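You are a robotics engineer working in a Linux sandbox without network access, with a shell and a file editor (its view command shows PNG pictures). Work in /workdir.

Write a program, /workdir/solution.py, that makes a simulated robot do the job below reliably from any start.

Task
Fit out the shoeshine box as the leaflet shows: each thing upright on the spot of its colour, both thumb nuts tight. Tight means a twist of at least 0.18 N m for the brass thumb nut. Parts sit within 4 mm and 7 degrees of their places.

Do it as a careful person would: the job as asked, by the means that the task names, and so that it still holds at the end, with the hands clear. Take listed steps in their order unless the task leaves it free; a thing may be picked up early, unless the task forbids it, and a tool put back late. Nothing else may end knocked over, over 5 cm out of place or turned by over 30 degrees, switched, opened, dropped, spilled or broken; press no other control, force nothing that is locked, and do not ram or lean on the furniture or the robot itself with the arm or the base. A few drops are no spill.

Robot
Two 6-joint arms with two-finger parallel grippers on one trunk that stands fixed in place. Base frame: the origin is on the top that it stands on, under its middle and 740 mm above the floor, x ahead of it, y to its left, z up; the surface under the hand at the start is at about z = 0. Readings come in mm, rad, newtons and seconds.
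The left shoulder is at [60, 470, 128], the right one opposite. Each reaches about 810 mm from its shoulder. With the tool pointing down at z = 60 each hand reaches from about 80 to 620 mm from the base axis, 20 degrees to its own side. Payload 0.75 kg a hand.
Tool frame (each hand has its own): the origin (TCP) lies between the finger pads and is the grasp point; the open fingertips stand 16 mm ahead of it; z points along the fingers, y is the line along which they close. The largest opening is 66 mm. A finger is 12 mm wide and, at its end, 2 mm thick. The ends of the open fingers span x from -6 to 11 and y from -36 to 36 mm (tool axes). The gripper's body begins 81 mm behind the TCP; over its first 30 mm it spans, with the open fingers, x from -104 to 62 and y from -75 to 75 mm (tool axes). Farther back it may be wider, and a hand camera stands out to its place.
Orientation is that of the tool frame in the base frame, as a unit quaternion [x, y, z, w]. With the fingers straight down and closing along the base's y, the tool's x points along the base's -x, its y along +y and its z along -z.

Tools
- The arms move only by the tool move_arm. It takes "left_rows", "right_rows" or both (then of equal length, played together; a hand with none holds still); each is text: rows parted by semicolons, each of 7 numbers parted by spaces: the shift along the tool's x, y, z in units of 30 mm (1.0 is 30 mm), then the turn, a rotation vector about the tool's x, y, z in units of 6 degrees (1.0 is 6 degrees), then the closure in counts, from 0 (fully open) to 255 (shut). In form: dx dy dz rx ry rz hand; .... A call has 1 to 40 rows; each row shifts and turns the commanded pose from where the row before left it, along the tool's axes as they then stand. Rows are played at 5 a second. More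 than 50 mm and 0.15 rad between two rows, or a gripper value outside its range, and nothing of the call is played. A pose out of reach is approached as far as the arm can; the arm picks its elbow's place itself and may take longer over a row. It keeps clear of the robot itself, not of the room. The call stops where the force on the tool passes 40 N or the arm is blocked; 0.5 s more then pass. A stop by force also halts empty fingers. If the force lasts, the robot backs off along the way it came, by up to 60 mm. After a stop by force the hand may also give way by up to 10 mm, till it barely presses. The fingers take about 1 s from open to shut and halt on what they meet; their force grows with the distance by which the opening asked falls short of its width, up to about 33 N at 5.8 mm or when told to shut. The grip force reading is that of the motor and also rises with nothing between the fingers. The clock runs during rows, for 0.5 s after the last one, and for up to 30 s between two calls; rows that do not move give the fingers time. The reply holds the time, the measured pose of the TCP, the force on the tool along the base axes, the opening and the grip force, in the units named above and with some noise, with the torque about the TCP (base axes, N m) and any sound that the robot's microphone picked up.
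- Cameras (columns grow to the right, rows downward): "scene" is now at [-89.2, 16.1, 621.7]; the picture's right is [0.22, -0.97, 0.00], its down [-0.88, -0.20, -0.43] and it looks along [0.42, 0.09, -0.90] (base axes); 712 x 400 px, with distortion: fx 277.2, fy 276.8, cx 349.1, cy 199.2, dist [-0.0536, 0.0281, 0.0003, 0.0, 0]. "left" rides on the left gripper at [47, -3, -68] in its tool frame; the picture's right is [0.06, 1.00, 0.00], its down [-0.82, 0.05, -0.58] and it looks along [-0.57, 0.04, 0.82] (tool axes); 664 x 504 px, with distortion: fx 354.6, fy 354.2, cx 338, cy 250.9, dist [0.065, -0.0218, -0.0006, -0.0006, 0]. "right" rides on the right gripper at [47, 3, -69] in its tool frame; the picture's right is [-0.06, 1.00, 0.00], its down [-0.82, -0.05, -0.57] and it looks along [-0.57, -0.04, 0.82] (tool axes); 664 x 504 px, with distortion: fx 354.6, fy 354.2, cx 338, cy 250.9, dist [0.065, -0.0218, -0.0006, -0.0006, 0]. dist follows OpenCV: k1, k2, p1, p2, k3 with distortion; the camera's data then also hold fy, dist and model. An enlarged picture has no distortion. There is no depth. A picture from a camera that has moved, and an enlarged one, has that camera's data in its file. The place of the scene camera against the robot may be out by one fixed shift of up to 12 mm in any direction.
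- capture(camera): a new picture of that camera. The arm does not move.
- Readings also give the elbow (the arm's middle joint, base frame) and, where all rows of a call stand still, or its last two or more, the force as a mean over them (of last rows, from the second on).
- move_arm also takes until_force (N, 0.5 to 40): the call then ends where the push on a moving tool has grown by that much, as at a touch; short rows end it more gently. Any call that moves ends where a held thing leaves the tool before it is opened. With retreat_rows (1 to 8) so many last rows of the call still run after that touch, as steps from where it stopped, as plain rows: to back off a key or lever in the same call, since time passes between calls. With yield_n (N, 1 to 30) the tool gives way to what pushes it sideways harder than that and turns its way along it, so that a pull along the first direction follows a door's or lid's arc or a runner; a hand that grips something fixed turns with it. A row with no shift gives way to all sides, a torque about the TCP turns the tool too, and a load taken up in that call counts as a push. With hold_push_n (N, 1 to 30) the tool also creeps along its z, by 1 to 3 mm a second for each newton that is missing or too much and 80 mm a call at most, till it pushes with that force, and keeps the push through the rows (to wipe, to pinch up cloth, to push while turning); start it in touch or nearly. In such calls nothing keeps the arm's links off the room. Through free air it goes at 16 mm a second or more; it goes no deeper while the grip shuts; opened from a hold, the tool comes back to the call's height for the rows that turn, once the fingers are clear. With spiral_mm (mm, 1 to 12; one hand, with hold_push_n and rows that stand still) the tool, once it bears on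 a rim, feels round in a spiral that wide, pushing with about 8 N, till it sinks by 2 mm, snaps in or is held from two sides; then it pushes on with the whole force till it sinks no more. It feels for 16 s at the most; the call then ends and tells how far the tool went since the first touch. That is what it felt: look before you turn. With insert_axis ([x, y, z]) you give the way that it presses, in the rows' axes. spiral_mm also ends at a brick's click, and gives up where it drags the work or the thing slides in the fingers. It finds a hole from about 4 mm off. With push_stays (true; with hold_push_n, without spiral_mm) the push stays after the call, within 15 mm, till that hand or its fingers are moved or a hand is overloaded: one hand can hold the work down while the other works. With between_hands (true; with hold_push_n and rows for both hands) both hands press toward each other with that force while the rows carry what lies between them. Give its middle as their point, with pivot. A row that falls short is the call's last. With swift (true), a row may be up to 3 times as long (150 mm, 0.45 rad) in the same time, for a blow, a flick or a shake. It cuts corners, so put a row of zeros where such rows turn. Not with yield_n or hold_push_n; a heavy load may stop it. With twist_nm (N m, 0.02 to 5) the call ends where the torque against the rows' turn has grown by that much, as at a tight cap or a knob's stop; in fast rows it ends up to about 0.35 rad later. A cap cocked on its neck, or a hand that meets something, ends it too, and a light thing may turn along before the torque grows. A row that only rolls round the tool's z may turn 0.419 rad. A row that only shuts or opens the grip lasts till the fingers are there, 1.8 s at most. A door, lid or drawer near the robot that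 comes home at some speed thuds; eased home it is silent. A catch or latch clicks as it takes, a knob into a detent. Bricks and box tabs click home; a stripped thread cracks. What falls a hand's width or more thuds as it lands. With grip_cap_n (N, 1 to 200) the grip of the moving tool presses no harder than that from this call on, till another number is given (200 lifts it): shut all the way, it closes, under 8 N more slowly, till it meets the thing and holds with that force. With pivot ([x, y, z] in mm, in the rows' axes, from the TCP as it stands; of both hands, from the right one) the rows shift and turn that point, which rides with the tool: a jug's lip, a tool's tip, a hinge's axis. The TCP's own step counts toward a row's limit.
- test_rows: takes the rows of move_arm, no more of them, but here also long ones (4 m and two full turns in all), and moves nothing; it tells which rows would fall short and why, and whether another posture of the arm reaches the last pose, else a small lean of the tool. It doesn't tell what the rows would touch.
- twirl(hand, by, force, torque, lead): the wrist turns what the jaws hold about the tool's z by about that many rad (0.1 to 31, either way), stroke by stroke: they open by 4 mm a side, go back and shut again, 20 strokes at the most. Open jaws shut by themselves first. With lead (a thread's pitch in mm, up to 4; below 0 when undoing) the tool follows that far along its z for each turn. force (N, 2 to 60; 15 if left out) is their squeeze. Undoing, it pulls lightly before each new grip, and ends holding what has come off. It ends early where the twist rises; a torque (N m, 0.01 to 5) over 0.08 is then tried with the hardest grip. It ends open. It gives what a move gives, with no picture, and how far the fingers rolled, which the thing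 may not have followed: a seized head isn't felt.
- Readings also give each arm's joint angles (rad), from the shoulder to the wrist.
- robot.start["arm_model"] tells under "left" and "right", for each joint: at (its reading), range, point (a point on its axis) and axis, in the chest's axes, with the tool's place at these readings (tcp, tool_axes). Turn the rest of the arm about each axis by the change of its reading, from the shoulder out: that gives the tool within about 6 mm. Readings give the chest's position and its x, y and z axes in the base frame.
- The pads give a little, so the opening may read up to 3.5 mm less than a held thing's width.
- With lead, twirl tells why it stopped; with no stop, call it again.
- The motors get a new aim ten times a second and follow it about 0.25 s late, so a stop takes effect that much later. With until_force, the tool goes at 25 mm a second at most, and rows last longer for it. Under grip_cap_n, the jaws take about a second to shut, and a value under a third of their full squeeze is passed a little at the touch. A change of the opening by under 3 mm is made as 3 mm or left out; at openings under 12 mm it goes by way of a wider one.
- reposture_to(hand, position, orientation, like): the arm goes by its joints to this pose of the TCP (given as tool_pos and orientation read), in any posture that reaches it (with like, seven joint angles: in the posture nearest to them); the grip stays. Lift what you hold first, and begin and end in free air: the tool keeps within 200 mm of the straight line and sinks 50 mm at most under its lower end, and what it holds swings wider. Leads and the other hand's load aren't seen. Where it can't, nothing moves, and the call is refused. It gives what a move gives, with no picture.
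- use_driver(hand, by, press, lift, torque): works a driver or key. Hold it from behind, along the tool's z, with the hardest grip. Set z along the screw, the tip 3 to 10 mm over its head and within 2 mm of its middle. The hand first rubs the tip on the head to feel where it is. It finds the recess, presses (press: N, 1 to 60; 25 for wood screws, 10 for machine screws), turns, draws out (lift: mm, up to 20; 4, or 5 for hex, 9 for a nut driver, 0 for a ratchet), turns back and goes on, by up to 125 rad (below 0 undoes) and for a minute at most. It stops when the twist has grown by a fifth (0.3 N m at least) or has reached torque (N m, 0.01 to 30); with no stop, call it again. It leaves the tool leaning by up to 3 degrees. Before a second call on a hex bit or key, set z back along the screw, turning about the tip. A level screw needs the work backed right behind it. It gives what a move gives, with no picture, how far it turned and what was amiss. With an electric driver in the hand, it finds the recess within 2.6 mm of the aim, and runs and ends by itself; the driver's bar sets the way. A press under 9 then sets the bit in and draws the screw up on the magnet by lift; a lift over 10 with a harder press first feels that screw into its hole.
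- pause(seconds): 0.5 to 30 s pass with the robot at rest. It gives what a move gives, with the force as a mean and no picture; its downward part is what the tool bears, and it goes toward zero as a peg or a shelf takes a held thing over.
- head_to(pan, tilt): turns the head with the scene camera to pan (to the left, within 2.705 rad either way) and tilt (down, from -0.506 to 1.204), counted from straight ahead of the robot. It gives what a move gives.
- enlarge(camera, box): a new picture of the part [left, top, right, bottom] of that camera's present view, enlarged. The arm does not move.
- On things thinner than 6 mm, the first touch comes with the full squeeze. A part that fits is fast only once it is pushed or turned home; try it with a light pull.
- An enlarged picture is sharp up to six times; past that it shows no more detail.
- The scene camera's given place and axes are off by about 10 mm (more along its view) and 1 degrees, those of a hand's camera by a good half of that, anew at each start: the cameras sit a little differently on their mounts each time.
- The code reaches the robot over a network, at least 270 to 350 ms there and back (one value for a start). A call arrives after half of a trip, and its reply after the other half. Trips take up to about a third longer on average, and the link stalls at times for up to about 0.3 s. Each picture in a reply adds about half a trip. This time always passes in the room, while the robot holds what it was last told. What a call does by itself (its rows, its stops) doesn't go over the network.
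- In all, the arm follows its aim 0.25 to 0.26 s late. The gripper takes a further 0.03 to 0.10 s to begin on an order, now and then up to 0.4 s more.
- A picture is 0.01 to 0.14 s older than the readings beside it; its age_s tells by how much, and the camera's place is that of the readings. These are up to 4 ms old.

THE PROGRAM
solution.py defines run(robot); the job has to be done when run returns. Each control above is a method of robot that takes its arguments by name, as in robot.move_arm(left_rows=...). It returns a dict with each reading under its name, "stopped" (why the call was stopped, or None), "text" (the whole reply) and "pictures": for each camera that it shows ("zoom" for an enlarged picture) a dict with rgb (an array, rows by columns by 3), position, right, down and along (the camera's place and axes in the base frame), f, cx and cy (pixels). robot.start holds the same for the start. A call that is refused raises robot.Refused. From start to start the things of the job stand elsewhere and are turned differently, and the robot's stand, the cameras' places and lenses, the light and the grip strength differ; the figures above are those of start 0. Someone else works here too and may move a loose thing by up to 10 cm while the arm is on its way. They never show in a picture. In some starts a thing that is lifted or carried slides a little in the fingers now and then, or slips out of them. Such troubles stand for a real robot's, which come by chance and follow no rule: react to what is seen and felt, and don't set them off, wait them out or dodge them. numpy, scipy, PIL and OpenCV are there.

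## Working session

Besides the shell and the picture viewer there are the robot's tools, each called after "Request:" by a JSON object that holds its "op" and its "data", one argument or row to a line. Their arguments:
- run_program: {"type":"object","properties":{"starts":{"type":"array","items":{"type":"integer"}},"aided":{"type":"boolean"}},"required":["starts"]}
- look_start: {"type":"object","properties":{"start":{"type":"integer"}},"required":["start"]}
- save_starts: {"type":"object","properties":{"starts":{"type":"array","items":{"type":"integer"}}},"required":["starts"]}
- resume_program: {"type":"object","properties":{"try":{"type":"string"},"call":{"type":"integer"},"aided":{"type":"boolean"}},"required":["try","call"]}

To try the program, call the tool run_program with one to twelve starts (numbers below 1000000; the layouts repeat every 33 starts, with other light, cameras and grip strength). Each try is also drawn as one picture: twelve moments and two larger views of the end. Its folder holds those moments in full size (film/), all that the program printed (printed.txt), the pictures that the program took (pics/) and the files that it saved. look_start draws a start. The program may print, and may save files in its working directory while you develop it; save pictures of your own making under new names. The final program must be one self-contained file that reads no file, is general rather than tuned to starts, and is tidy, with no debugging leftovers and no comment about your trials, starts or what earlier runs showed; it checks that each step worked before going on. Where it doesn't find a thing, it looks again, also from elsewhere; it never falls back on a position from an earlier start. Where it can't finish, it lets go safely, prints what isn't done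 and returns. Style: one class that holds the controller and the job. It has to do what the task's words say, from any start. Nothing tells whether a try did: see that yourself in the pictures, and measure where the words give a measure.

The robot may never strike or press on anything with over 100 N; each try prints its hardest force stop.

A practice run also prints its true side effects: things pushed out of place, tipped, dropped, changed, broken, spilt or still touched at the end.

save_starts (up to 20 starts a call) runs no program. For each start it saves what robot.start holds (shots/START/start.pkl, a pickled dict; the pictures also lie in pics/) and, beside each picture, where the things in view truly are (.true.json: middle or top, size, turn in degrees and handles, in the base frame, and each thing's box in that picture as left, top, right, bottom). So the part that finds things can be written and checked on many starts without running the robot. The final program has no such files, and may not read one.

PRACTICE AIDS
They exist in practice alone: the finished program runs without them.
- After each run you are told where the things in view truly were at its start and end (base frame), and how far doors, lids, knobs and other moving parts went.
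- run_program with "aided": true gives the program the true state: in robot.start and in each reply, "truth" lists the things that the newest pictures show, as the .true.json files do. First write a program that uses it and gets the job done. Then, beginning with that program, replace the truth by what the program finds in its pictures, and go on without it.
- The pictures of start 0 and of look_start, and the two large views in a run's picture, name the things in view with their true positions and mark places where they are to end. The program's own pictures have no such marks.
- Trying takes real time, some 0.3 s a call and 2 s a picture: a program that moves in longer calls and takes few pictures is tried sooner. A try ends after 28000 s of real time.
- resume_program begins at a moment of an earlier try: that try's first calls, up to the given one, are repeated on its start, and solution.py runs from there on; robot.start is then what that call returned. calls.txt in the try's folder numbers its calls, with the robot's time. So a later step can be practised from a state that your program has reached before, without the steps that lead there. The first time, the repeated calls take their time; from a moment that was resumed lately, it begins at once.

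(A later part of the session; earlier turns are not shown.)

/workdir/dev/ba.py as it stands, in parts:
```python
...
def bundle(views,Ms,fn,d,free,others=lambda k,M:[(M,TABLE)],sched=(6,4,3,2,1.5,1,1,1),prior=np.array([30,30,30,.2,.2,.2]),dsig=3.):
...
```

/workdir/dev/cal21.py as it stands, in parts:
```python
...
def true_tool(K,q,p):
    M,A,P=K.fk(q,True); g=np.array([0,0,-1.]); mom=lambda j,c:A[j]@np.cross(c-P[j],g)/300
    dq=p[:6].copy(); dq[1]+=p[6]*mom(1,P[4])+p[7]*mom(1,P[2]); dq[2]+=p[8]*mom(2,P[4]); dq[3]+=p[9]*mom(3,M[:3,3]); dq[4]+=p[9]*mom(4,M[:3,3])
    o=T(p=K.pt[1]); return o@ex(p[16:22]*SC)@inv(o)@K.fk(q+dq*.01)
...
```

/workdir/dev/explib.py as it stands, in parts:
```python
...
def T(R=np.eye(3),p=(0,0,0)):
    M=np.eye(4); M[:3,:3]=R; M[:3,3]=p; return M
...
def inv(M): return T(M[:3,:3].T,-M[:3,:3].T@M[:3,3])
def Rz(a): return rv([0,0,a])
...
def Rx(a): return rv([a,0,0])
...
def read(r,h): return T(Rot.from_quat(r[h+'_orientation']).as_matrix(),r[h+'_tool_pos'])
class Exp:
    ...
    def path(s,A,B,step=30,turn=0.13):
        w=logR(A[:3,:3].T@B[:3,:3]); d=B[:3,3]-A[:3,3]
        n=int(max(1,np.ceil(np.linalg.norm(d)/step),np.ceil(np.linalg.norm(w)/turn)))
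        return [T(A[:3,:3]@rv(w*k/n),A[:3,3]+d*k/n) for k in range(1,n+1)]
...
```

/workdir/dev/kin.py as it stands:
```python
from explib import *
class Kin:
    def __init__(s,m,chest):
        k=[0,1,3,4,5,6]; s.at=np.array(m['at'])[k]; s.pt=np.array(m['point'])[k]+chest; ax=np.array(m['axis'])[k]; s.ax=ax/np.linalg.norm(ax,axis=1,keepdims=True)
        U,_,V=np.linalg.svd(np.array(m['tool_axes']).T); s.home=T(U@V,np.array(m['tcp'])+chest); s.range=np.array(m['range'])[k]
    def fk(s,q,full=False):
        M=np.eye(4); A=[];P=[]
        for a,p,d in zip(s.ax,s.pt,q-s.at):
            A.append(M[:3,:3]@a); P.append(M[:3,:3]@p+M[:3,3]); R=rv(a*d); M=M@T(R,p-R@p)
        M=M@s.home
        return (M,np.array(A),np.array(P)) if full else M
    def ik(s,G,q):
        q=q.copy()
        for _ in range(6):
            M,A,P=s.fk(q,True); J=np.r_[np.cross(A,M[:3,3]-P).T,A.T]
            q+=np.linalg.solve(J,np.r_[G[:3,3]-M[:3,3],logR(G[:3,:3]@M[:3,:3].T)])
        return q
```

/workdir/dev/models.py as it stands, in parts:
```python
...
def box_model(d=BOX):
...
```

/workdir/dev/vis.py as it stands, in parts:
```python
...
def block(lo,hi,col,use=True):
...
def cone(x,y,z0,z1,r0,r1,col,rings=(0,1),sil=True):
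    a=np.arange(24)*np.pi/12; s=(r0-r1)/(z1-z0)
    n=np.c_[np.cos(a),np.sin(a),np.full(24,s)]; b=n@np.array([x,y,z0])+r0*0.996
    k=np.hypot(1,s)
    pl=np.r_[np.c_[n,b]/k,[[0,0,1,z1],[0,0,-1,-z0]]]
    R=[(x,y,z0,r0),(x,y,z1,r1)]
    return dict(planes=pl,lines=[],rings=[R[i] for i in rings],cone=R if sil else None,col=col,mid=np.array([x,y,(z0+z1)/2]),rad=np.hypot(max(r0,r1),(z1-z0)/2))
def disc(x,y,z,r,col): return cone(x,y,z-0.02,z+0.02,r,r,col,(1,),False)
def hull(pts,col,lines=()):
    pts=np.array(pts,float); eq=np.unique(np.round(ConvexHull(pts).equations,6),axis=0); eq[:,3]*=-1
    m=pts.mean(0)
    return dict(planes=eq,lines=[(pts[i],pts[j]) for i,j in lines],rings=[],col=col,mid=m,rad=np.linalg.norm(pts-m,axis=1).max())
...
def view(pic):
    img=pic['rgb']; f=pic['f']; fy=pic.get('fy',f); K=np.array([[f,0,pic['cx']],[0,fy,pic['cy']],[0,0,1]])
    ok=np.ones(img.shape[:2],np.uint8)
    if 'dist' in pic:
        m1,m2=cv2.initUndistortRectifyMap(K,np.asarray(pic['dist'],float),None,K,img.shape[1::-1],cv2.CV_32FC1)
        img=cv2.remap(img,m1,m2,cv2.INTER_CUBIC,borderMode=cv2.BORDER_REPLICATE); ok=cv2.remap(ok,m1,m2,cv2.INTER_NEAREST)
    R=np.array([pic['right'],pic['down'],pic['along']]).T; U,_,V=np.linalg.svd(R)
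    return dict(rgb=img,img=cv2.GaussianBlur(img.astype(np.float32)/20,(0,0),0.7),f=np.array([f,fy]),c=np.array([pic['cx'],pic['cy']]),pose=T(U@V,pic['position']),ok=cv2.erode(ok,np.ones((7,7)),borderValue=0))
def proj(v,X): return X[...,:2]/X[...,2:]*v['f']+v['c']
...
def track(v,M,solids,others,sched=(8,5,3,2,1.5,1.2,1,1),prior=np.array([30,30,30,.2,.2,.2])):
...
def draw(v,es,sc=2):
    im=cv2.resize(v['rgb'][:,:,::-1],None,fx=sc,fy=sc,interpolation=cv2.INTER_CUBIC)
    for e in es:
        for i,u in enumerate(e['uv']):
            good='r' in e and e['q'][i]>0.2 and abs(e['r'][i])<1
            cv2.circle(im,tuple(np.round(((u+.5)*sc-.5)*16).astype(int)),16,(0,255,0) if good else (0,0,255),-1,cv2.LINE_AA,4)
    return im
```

```bash
cd /workdir/dev; cat > /tmp/v.py <<'E'
import pickle,cv2,numpy as np,sys
L=pickle.load(open('../runs/010_start21/log.pkl','rb'))['log']
print([(i,x['tag']) for i,x in enumerate(L)])
def mont(idx,name,c=4,w=450):
    ims=[cv2.resize(np.clip(L[i]['pic']['rgb'][:,:,::-1]*1.3,0,255).astype(np.uint8),(w,int(w*.76)),interpolation=cv2.INTER_AREA) for i in idx]
    while len(ims)%c: ims.append(ims[0]*0)
    cv2.imwrite('../tmp/'+name,np.vstack([np.hstack(ims[i:i+c]) for i in range(0,len(ims),c)]))
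mont([0,1,3,4,5,6,8,9,14,15,17,18],'a.png')
E
python /tmp/v.py
```

```text
[(0, 'holder'), (1, 'holder'), (2, 'holder'), (3, 'holder'), (4, 'holder'), (5, 'foot'), (6, 'foot'), (7, 'foot'), (8, 'foot'), (9, 'foot'), (10, 'bar'), (11, 'bar'), (12, 'bar'), (13, 'bar'), (14, 'endguide'), (15, 'endguide'), (16, 'endguide'), (17, 'sideguide'), (18, 'sideguide'), (19, 'white'), (20, 'white'), (21, 'white'), (22, 'white'), (23, 'brush'), (24, 'brush'), (25, 'brush'), (26, 'brush'), (27, 'green'), (28, 'green'), (29, 'green'), (30, 'green'), (31, 'nut'), (32, 'nut'), (33, 'nut'), (34, 'nut'), (35, 'peg')]
```

View /workdir/tmp/a.png

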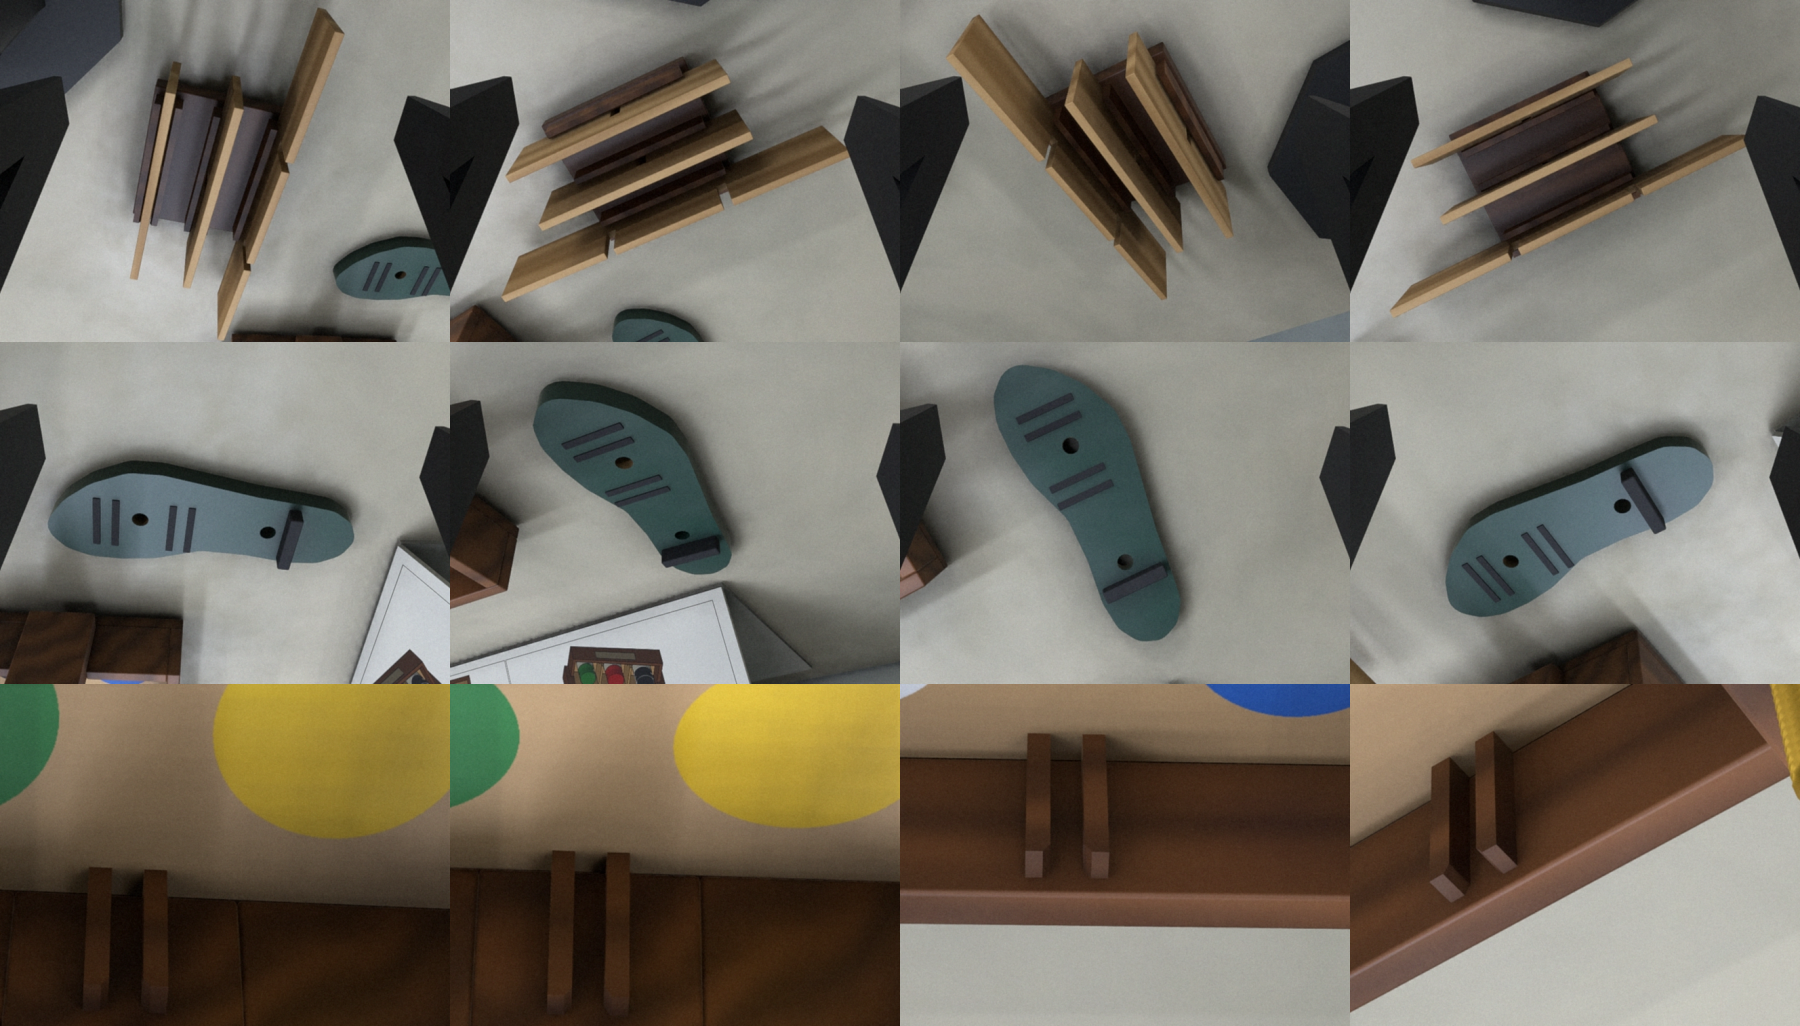

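```bash
cd /workdir/dev; sed -i 's/^mont(\[0.*/mont([19,20,22,23,24,26,27,28,31,32,35,10],"a.png")/' /tmp/v.py; python /tmp/v.py >/dev/null
```

```text
(no output)
```

View /workdir/tmp/a.png

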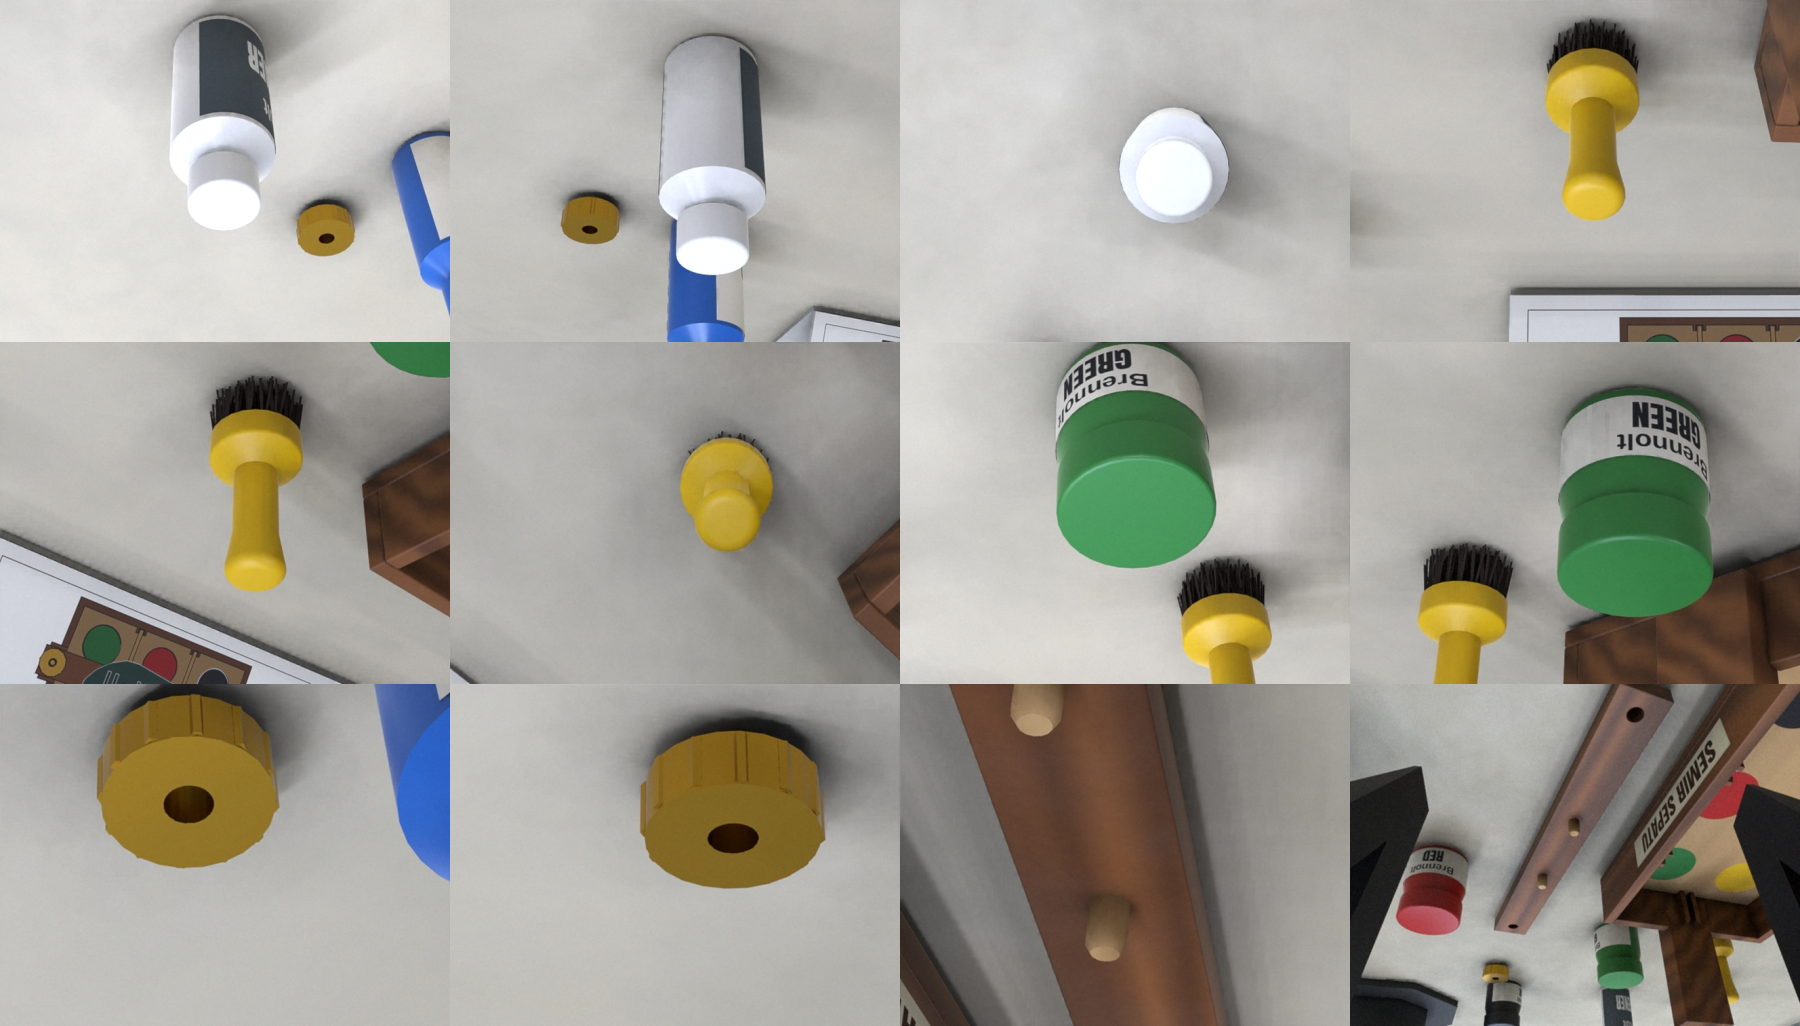

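```bash
cd /workdir/dev; cat > dims.py <<'E'
from cal21 import *
CAL,W=pickle.load(open('cal21.pkl','rb'))
L=pickle.load(open('../runs/010_start21/log.pkl','rb'))['log']
def tv(i):
    x=L[i]; c=CAL[x['cam']]; v=view(x['pic']); q=c['K'].ik(read(x['state'],x['cam']),np.array(x['state'][x['cam']+'_joint angles'])[[0,1,3,4,5,6]])
    tool=true_tool(c['K'],q,c['p']); rd=c['K'].fk(q)
    v['true']=tool@c['mount']@inv(c['nom'])@inv(rd)@v['pose']; return v
def ortho(v,M,xr,yr,s=5):
    X,Y=np.meshgrid(np.arange(xr[0],xr[1],1/s),np.arange(yr[1],yr[0],-1/s)); uv=proj(v,tf(inv(v['true'])@M,np.stack([X,Y,0*X],-1))).astype(np.float32)
    im=cv2.remap(np.clip(v['rgb'][:,:,::-1]*1.5,0,255).astype(np.uint8),uv[...,0],uv[...,1],cv2.INTER_CUBIC)
    for x in range(int(np.ceil(xr[0]/10))*10,xr[1],10):
        for y in range(int(np.ceil(yr[0]/10))*10,yr[1],10): cv2.circle(im,(int((x-xr[0])*s),int((yr[1]-y)*s)),2 if x and y else 3,(0,0,255) if x%50 else (0,255,255),-1)
    return im
if __name__=='__main__':
    print(W)
    F=T(Rz(np.radians(177)),[408,255,12])
    D=T(Rz(np.radians(-100))@Rx(np.pi/2),[252,341,12])
    S=T(Rz(np.radians(-100))@Rx(np.pi/2),[183,352,12])
    a=np.vstack([ortho(tv(8),F,(-95,95),(-40,40),7),ortho(tv(9),F,(-95,95),(-40,40),7)])
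    cv2.imwrite('../tmp/a.png',a)
E
python dims.py
```

```text
[[  0.   1.   0. 323.]
 [ -1.   0.   0.  42.]
 [  0.   0.   1.   0.]
 [  0.   0.   0.   1.]]
```

View /workdir/tmp/a.png

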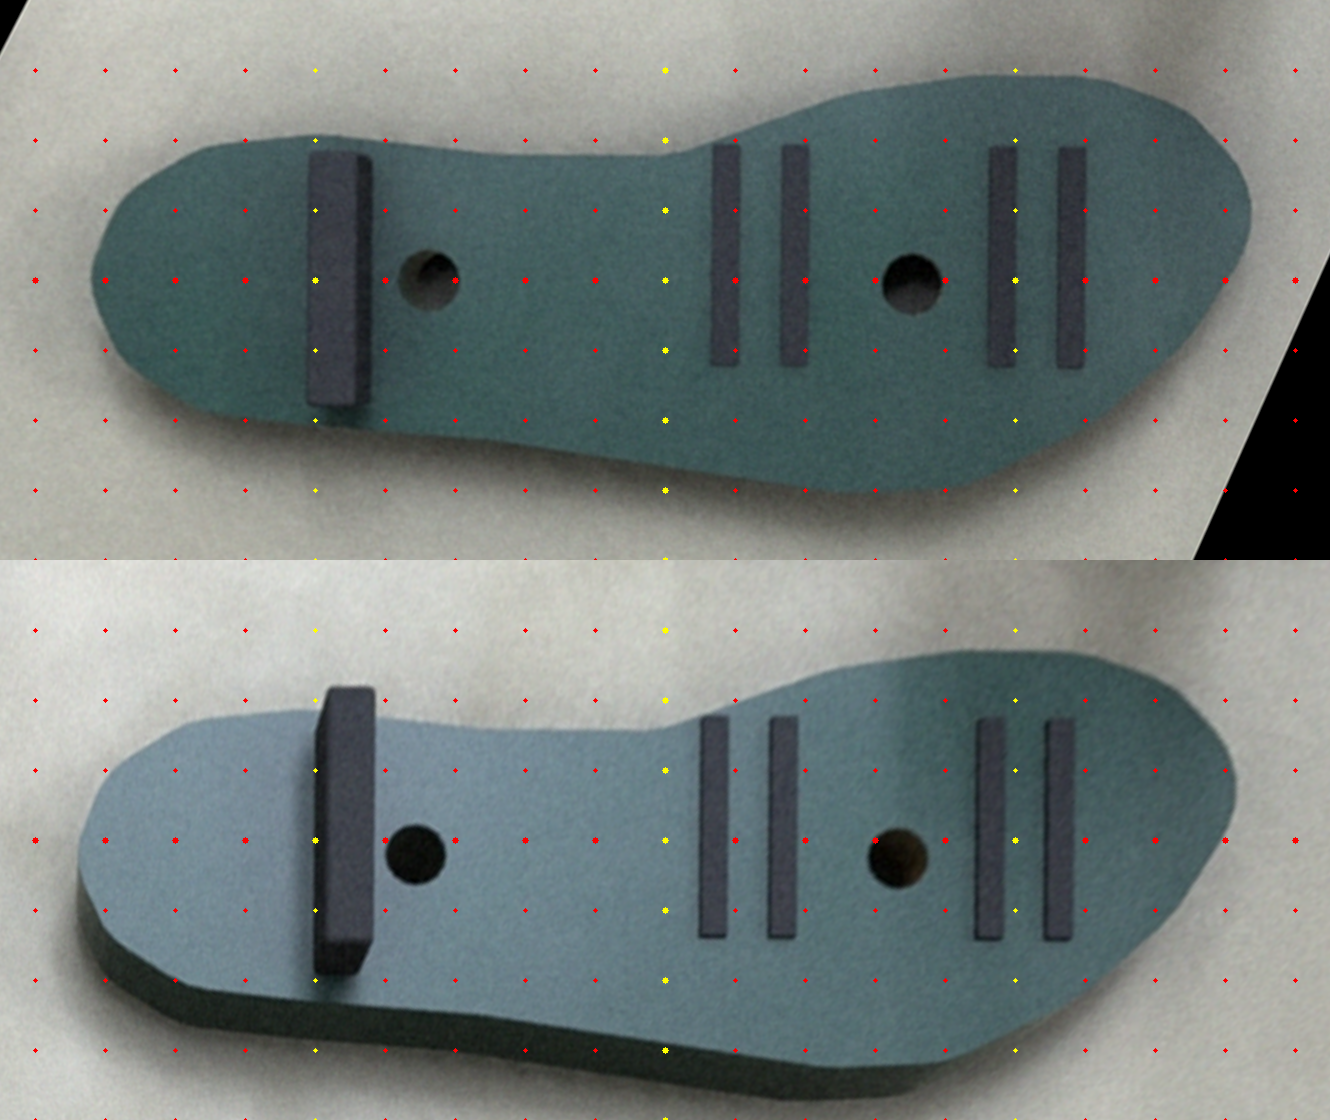

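```bash
cd /workdir/dev; cat > dims2.py <<'E'
import sys
from dims import *
from ba import bundle
def lathe(prof,col,rings):
    return [cone(0,0,z0,z1,r0,r1,col,tuple(k for k in (0,1) if i+k in rings and (k or i==0 or prof[i-1][1]==z0))) for i,((r0,z0),(r1,z1)) in enumerate(zip(prof,prof[1:])) if z1>z0]
def bottle(d): return lathe([(20,0),(20,d['zb']),(d['rn'],d['zs']),(d['rc'],d['zs']),(d['rc'],95)],'white',(0,1,3,4))
def jar(d): return lathe([(23,0),(23,d['zb']),(d['rn'],d['zs']),(d['rc'],d['zs']),(d['rc'],d['h'])],'green',(0,3,4))
def brush(d): return [cone(0,0,0,d['zb'],16,15,'black',(),False)]+lathe([(17,d['zb']),(17,d['zh']),(d['r1'],d['z1']),(d['r2'],d['z2']),(d['r3'],d['z3']),(d['r4'],78)],'yellow',(0,1,5))
def nut(d): return [cone(0,0,0,d['zb'],9,9,'brass',(),False),cone(0,0,d['zb'],16,d['r'],d['r'],'brass'),disc(0,0,16.05,d['rh'],'hole')]
def bar(d):
    S=[block([-140,-d['w'],0],[140,d['w'],d['h']],'dark')]
    for s in(-1,1): S+=[disc(s*d['hx'],0,d['h']+.05,d['rh'],'hole'),cone(s*d['px'],0,d['h'],d['pz'],d['pr'],d['pr'],'light',(0,)),cone(s*d['px'],0,d['pz'],23,d['pr'],d['pt'],'light',(1,))]
    return S
px=np.array([(92,277),(118,200),(207,147),(315,135),(490,154),(672,156),(850,94),(975,75),(1095,77),(1187,110),(1240,170),(1251,225),(1180,343),(1100,420),(965,486),(850,492),(500,441),(215,412),(120,360)],float)
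OUT=((px-[670.5,282])*[1,-1]/7/.986)@Rz(0.008)[:2,:2].T
NRM=np.roll(OUT,-1,0)-np.roll(OUT,1,0); NRM=np.c_[-NRM[:,1],NRM[:,0]]; NRM/=np.linalg.norm(NRM,axis=1,keepdims=True)
def outline(d): return OUT+NRM*np.array([d['o%d'%i] for i in range(len(OUT))])[:,None]
def foot(d):
    O=outline(d); n=len(O); S=[]
    for part in ([16,17,18,0,1,2,3,4],[4,5,15,16],list(range(5,16))):
        m=len(part); pts=np.r_[np.c_[O[part],np.full(m,d['h'])],np.c_[O[part],np.zeros(m)]]
        ln=[(i+k,(i+1)%m+k) for i in range(m) if (part[(i+1)%m]-part[i])%n==1 for k in(0,m)]
        S.append(hull(pts,'sole',ln))
    S+=[disc(s*35,0,d['h']+.05,d['rh'],'hole') for s in(-1,1)]
    S.append(block([d['b0'],d['c0'],d['h']],[d['b1'],d['c1'],d['bz']],'rib'))
    S+=[block([x+d['rx']-2,d['y0'],d['h']],[x+d['rx']+2,d['y1'],d['h']+d['rz']],'rib') for x in(8,18,48,58)]
    return S
def rack(d):
    S=[block([-d['bx'],-d['by'],0],[d['bx'],d['by'],d['bz']],'dark')]
    for k in(-1,0,1):
        y=k*d['sp']; t=d['t']
        for s in(-1,1): S.append(block([-d['cx'],y+min(s*d['c0'],s*d['c1']),d['bz']],[d['cx'],y+max(s*d['c0'],s*d['c1']),26],'dark'))
        if k==1:
            S+=[block([-115,y-t,12],[115,y+t,d['nz']],'light')]+[block([a,y-t,d['nz']],[b,y+t,56],'light') for a,b in((-115,-39-d['nw']),(-39+d['nw'],39-d['nw']),(39+d['nw'],115))]
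        else: S+=[block([-d['sl'],y-t,34],[d['sl'],y+t,56],'light')]+[block([a,y-t,12],[b,y+t,34],'light') for a,b in((-d['sl'],-d['sw']),(d['sw'],d['sl']))]
    return S
J=dict(bottle=(bottle,dict(zb=72,rn=11,zs=78,rc=12),[19,20,21,22],(364,-334,0)),jar=(jar,dict(zb=32,rn=20,zs=40,rc=22,h=56),[27,28,29,30],(299,-171,0)),
 brush=(brush,dict(zb=18,zh=28,r1=7.5,z1=33,r2=7.5,z2=60,r3=9.5,z3=73,r4=7),[23,24,25,26],(398,-144,0)),nut=(nut,dict(zb=6,r=14.7,rh=4),[31,32,33,34],(487,-350,0)),
 bar=(bar,dict(w=16,h=12,hx=126,rh=4.7,px=35,pz=20,pr=3.7,pt=2.5),[10,11,12,13],(197,-44,-93)),
 foot=(foot,dict(h=10,rh=4.4,b0=-51,b1=-44,c0=-18,c1=18,bz=22,rx=0,y0=-12.3,y1=20,rz=1,**{'o%d'%i:0. for i in range(len(OUT))}),[5,6,7,8,9],(408.5,255,177)),
 rack=(rack,dict(bx=45,by=45,bz=12,sp=35,t=2.5,cx=40,c0=3,c1=8,nz=34,nw=3,sl=67,sw=3),[0,1,2,3,4],(217,346,-100)))
ims=[]
for name in sys.argv[1:]:
    fn,d,idx,(x,y,a)=J[name]; V=[tv(i) for i in idx]; Ms=[inv(v['true'])@T(Rz(np.radians(a)),[x,y,0]) for v in V]
    for k,v in enumerate(V):
        if v['f'][0]>900:
            s=900/v['f'][0]; im=cv2.resize(v['rgb'],None,fx=s,fy=s,interpolation=cv2.INTER_AREA); v.update(rgb=im,img=cv2.GaussianBlur(im.astype(np.float32)/20,(0,0),.7),f=v['f']*s,c=(v['c']+.5)*s-.5,ok=np.ones(im.shape[:2],np.uint8))
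        Ms[k],_=track(v,Ms[k],fn(d),lambda M:[(M,TABLE)],prior=np.array([3,3,3,.001,.001,.001]))
    print(name); d,Ms,es=bundle(V,Ms,fn,d,list(d),sched=(4,3,3,2,2,1.5,1.5,1,1,1),prior=np.array([3,3,3,.002,.002,.002]))
    if name=='foot': print(np.round(outline(d),1).tolist())
    print([np.round((v['true']@M)[:3,3],1).tolist() for v,M in zip(V,Ms)])
    for v,e in list(zip(V,es))[:2]: im=draw(v,[e]); ims.append(cv2.resize(im,(600,456),interpolation=cv2.INTER_AREA))
while len(ims)%3: ims.append(ims[0]*0)
cv2.imwrite('../tmp/a.png',np.vstack([np.hstack(ims[i:i+3]) for i in range(0,len(ims),3)]))
E
python dims2.py bottle jar brush nut bar foot rack | grep -v '^[0-9.]* inl' 
```

```text
bottle
zb=69.30(0.10), rn=11.00(3.00), zs=80.30(0.16), rc=12.74(0.05)
[[366.2, -334.8, -4.5], [366.5, -331.8, -4.5], [364.0, -331.0, -4.6], [364.6, -333.1, -4.7]]
jar
zb=32.00(3.00), rn=20.00(3.00), zs=39.16(0.59), rc=22.29(0.09), h=54.11(0.34)
[[298.2, -169.5, -1.5], [296.8, -172.1, -0.1], [298.9, -171.7, -0.8], [298.4, -170.6, 1.1]]
brush
zb=16.92(0.29), zh=27.22(0.22), r1=7.92(0.19), z1=33.00(3.00), r2=8.03(0.14), z2=59.97(1.34), r3=10.54(0.54), z3=75.21(2.96), r4=7.79(0.15)
[[401.3, -142.9, -5.9], [400.6, -141.0, -5.3], [398.7, -141.0, -5.7], [399.2, -142.7, -6.8]]
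nut
zb=5.35(0.18), r=14.55(0.09), rh=4.14(0.05)
[[482.7, -345.9, 3.6], [479.9, -351.5, 2.2], [485.3, -355.1, 3.2], [486.1, -350.3, 5.0]]
bar
w=15.89(0.03), h=12.25(0.21), hx=126.23(0.14), rh=4.65(0.05), px=34.90(3.00), pz=26.91(3.00), pr=0.01(3.00), pt=1.58(3.00)
[[197.0, -44.1, -4.5], [196.3, -44.0, -5.2], [197.1, -43.7, -3.8], [197.8, -36.8, 4.5]]
foot
h=11.80(0.09), rh=4.31(0.03), b0=-49.83(0.10), b1=-43.18(0.08), c0=-17.65(0.14), c1=17.70(0.14), bz=21.35(0.14), rx=-0.02(0.06), y0=-12.16(0.16), y1=20.07(0.13), rz=0.93(0.09), o0=0.64(0.18), o1=0.19(0.18), o2=0.39(0.15), o3=0.24(0.13), o4=0.13(0.11), o5=0.15(0.11), o6=0.24(0.11), o7=0.06(0.12), o8=0.14(0.13), o9=0.22(0.15), o10=0.31(0.17), o11=1.32(0.18), o12=0.73(0.13), o13=-0.08(0.12), o14=0.08(0.11), o15=0.22(0.10), o16=-0.02(0.09), o17=0.59(0.12), o18=0.33(0.18)
[[-84.5, 0.0], [-80.3, 11.4], [-67.4, 19.4], [-51.7, 21.1], [-26.3, 18.5], [0.0, 18.4], [25.7, 27.7], [43.9, 30.4], [61.3, 30.3], [74.8, 25.7], [82.6, 17.0], [85.3, 8.5], [74.5, -8.7], [62.3, -19.4], [42.9, -29.3], [26.2, -30.4], [-24.5, -23.2], [-66.0, -19.9], [-79.9, -12.2]]
[[408.0, 255.2, -3.3], [407.6, 255.4, -3.3], [407.8, 255.2, -3.2], [407.7, 255.2, -3.7], [407.7, 255.2, -3.5]]
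rack
bx=45.23(0.27), by=45.00(0.06), bz=12.15(0.16), sp=34.99(0.03), t=2.48(0.01), cx=44.90(0.19), c0=2.69(0.06), c1=8.32(0.04), nz=33.18(0.25), nw=3.34(0.07), sl=67.18(0.06), sw=3.05(0.14)
[[217.4, 346.9, -3.2], [217.6, 347.2, -3.9], [218.5, 347.4, -3.5], [217.5, 347.0, -3.5], [217.5, 347.1, -3.8]]
```

```bash
cd /workdir/dev; cp ../tmp/a.png ../tmp/b.png; cat > /tmp/v2.py <<'E'
import sys; sys.path.insert(0,'/workdir/dev')
from dims import *
L6=pickle.load(open('../runs/006_start21/log.pkl','rb'))['log']
v=view(L6[1]['pic']); M=inv(v['pose'])@W; S=box_model()
M,e=track(v,M,S,lambda M:[(M,TABLE)],sched=(20,14,8,5,3,2,1,1))
C=W@inv(M); E=C@inv(v['pose']); print(lg(E))
ims=[]
for i,P,xr,yr in[(14,T(Rx(np.pi/2),[0,-76,0]),(30,140),(-15,50)),(4,T(Rx(np.pi/2),[0,0,0]),(70,180),(100,165))]:
    v=view(L6[i]['pic']); v['true']=E@v['pose']; ims.append(ortho(v,W@P,xr,yr,7))
a=np.hstack(ims); b=cv2.imread('../tmp/b.png'); b=cv2.resize(b,(a.shape[1],int(b.shape[0]*a.shape[1]/b.shape[1])),interpolation=cv2.INTER_AREA)
cv2.imwrite('../tmp/a.png',np.vstack([a,b[:int(b.shape[0]*.6)]]))
E
python /tmp/v2.py
```

```text
[  8.94   7.64 -19.11  -0.    -0.     0.02]
```

View /workdir/tmp/a.png

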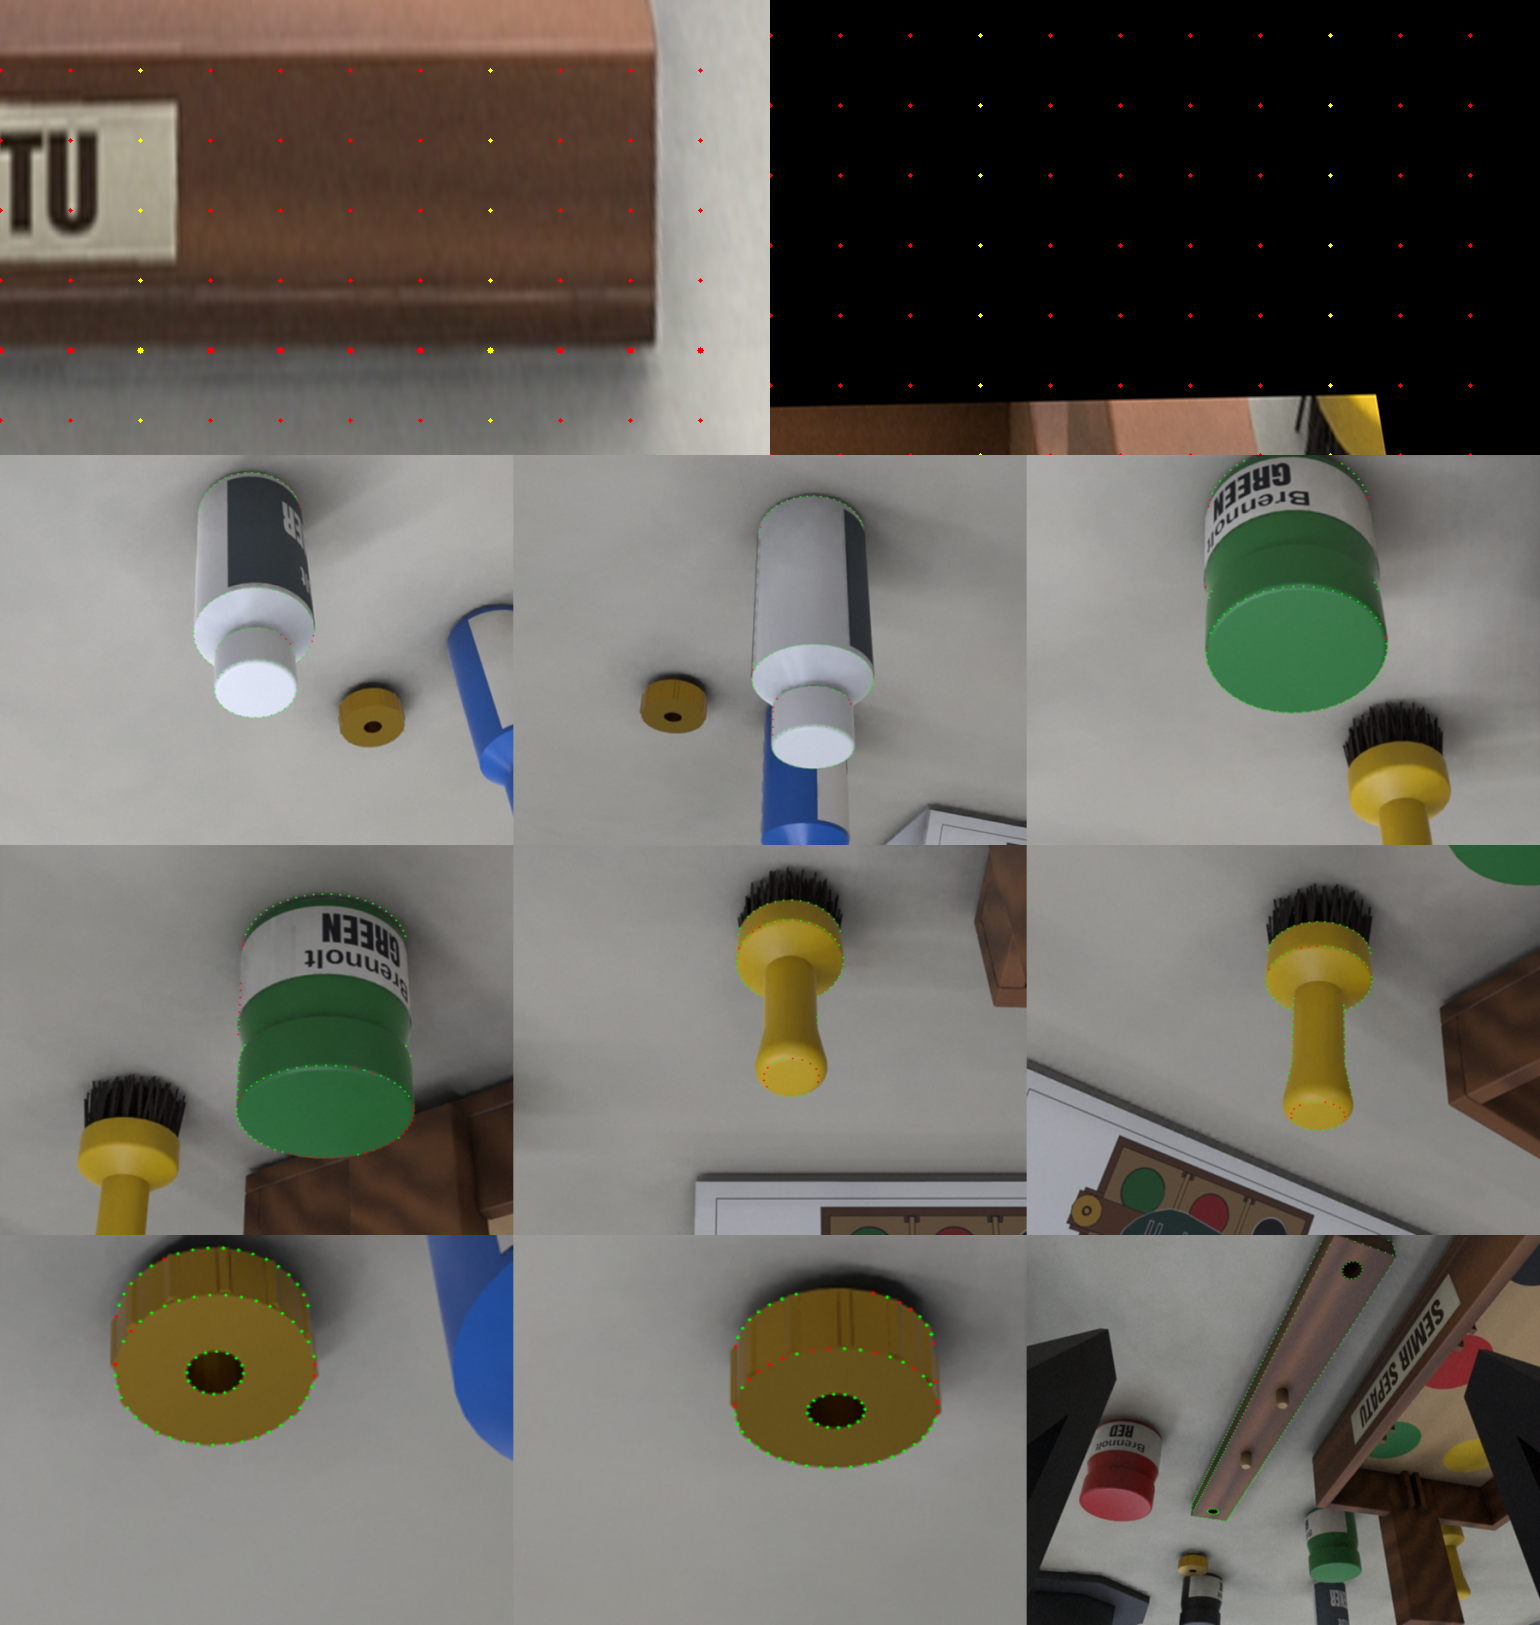

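```bash
cd /workdir/dev; cat > /tmp/v2.py <<'E'
import sys; sys.path.insert(0,'/workdir/dev')
from dims import *
L6=pickle.load(open('../runs/006_start21/log.pkl','rb'))['log']
v=view(L6[1]['pic']); M=inv(v['pose'])@W; S=box_model()
M,e=track(v,M,S,lambda M:[(M,TABLE)],sched=(20,14,8,5,3,2,1,1))
C=W@inv(M); E=C@inv(v['pose'])
ims=[]
for i,P,xr,yr in[(10,T(Rx(np.pi/2),[0,0,0]),(101,151),(110,160)),(15,T(Rx(np.pi/2),[0,0,0]),(-151,-101),(110,160))]:
    v=view(L6[i]['pic']); v['true']=E@v['pose']; ims.append(ortho(v,W@P,xr,yr,9))
v=tv(35); ims.append(ortho(v,T(Rz(np.radians(-20))@Rx(np.pi/2),[195.5,-79,-4.3]),(-25,25),(-10,40),9))
cv2.imwrite('../tmp/a.png',np.hstack(ims))
E
python /tmp/v2.py
```

```text
(no output)
```

View /workdir/tmp/a.png

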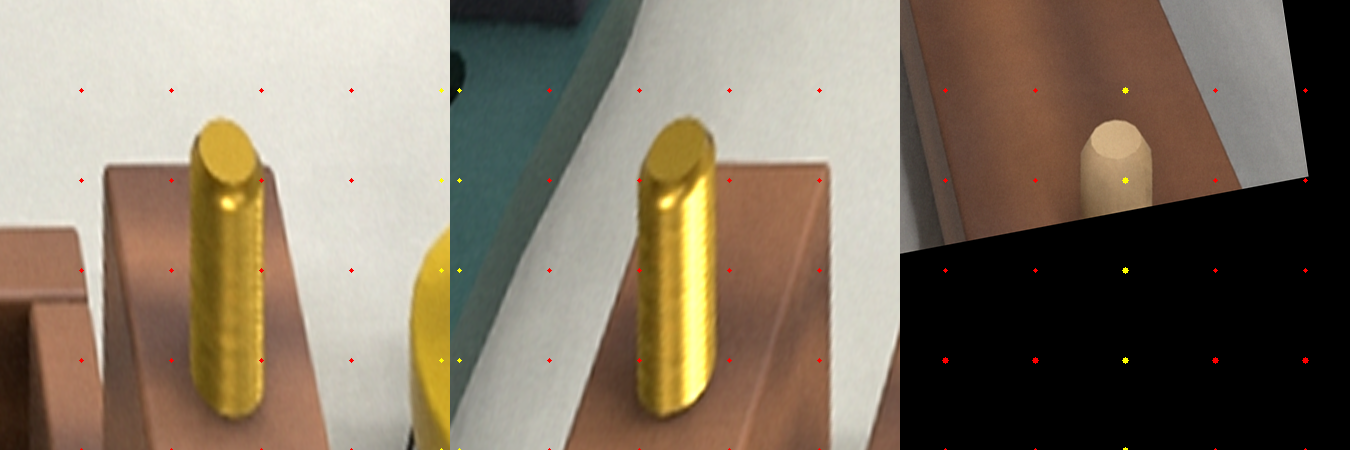

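```bash
cd /workdir/dev; cat > /tmp/v2.py <<'E'
import sys,json; sys.path.insert(0,'/workdir/dev')
from dims import *
L6=pickle.load(open('../runs/006_start21/log.pkl','rb'))['log']
for i in (0,1): print({k:v for k,v in L6[i]['pic'].items() if k!='rgb'})
print({k:v for k,v in L[0]['pic'].items() if k!='rgb'})
sh=set()
for s in range(33):
    st=pickle.load(open(f'../shots/{s}/start.pkl','rb')); m=st['arm_model']
    th={}
    for c in('scene','left','right'):
        for t in json.load(open(f'../shots/{s}/pics/000_{c}.true.json'))['things']: th[t['name']+str(t['centre'])]=t
    b=[t for t in th.values() if t['name']=='shoeshine box'][0]; B=T(Rz(np.radians(b['yaw'])),b['centre'])
    d=lambda x,y:[int(np.linalg.norm(tf(B,np.array([x,y,0]))[:2]-p)) for p in([60,470],[60,-470])]
    lf=[t for t in th.values() if t['name']=='leaflet'][0]
    print(s,len(th),'box',b['centre'][:2],b['yaw'],'mid',d(0,0),'studs',min(d(126,0)),min(d(-126,0)),'leaf',lf['centre'][:2],lf['yaw'],'sh',np.round(np.array(m['left']['point'][1])+st['chest position']),np.round(st['pictures']['scene']['position']))
v=view(L6[0]['pic']); E=ex(np.array([8.94,7.64,-19.11,0,0,0.016])); C=E@v['pose']
v1=view(L6[1]['pic']); M,e=track(v1,inv(v1['pose'])@W,box_model(),lambda M:[(M,TABLE)],sched=(20,14,8,5,3,2,1,1)); C=T(p=[0,0,4])@W@inv(M)@inv(v1['pose'])@v['pose']
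im=cv2.resize(v['rgb'][:,:,::-1],None,fx=2.5,fy=2.5,interpolation=cv2.INTER_CUBIC)
def pl(P,c=(0,0,255)): cv2.polylines(im,[((proj(v,tf(inv(C),np.array(P,float)))+.5)*2.5).astype(np.int32)],True,c,1)
F=T(Rz(np.radians(-88)),[626,36,0])
pl(tf(F,np.array([[-210,-96,0],[210,-96,0],[210,96,265],[-210,96,265]])))
a=np.linspace(0,6.28,30)
for x,y,r,z in[(60,470,105,0),(60,470,105,70),(60,470,60,160),(60,-470,105,0),(60,-470,105,70),(60,-470,60,160),(0,0,55,0),(0,0,30,200)]: pl(np.c_[x+r*np.cos(a),y+r*np.sin(a),0*a+z],(0,255,0))
cv2.imwrite('../tmp/a.png',im[:900,200:1750])
E
python /tmp/v2.py
```

```text
{'position': array([-75.6,  -0. , 632.1]), 'right': array([-0., -1.,  0.]), 'down': array([-0.84,  0.  , -0.54]), 'along': array([ 0.54, -0.  , -0.84]), 'f': 254.5, 'cx': 349.1, 'cy': 199.2, 'fy': 254.2, 'dist': array([-0.05,  0.03,  0.  ,  0.  ,  0.  ]), 'model': 'radial', 'age_s': 0.043}
{'position': array([-75.6,  -0. , 632.1]), 'right': array([-0., -1.,  0.]), 'down': array([-0.84,  0.  , -0.54]), 'along': array([ 0.54, -0.  , -0.84]), 'f': 1238.6, 'cx': 433.0, 'cy': 236.6, 'age_s': 0.048}
{'position': array([214.4, 512.5, 266.8]), 'right': array([1.  , 0.06, 0.  ]), 'down': array([ 0.05, -0.81,  0.59]), 'along': array([ 0.04, -0.59, -0.81]), 'f': 669.9, 'cx': 332.5, 'cy': 252.7, 'age_s': 0.041}
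0 16 box [297.0, 81.0] -83.0 mid [455, 599] studs 495 344 leaf [573.0, -40.0] -91.0 sh [ 60. 470. 128.] [-89.  16. 622.]
1 16 box [419.0, -5.0] 91.0 mid [595, 587] studs 499 495 leaf [628.0, -7.0] -92.0 sh [ 60. 470. 128.] [-72.  -1. 635.]
2 16 box [385.0, 55.0] -80.0 mid [527, 617] studs 530 420 leaf [636.0, -8.0] -90.0 sh [ 60. 470. 128.] [-78.  13. 630.]
3 16 box [331.0, 68.0] -88.0 mid [484, 602] studs 495 383 leaf [619.0, 91.0] -91.0 sh [ 60. 470. 128.] [-81.   8. 628.]
4 16 box [337.0, 71.0] -90.0 mid [485, 607] studs 498 388 leaf [628.0, 154.0] -89.0 sh [ 60. 470. 128.] [-69.  -4. 640.]
5 16 box [354.0, -89.0] 92.0 mid [631, 481] studs 520 392 leaf [628.0, 45.0] -92.0 sh [ 60. 470. 128.] [-78.   0. 630.]
6 16 box [334.0, 5.0] -89.0 mid [539, 548] studs 445 434 leaf [612.0, 74.0] -90.0 sh [ 60. 470. 128.] [-87.  -0. 622.]
7 16 box [330.0, 32.0] -96.0 mid [514, 570] studs 455 421 leaf [586.0, 75.0] -76.0 sh [ 60. 470. 128.] [-71.   1. 637.]
8 16 box [367.0, -26.0] -94.0 mid [583, 539] studs 436 486 leaf [631.0, -117.0] -90.0 sh [ 60. 470. 128.] [-80.  -5. 628.]Traceback (most recent call last):
  File "/tmp/v2.py", line 14, in <module>
    lf=[t for t in th.values() if t['name']=='leaflet'][0]
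       ~~~~~~~~~~~~~~~~~~~~~~~~~~~~~~~~~~~~~~~~~~~~~~~~^^^
IndexError: list index out of range
```

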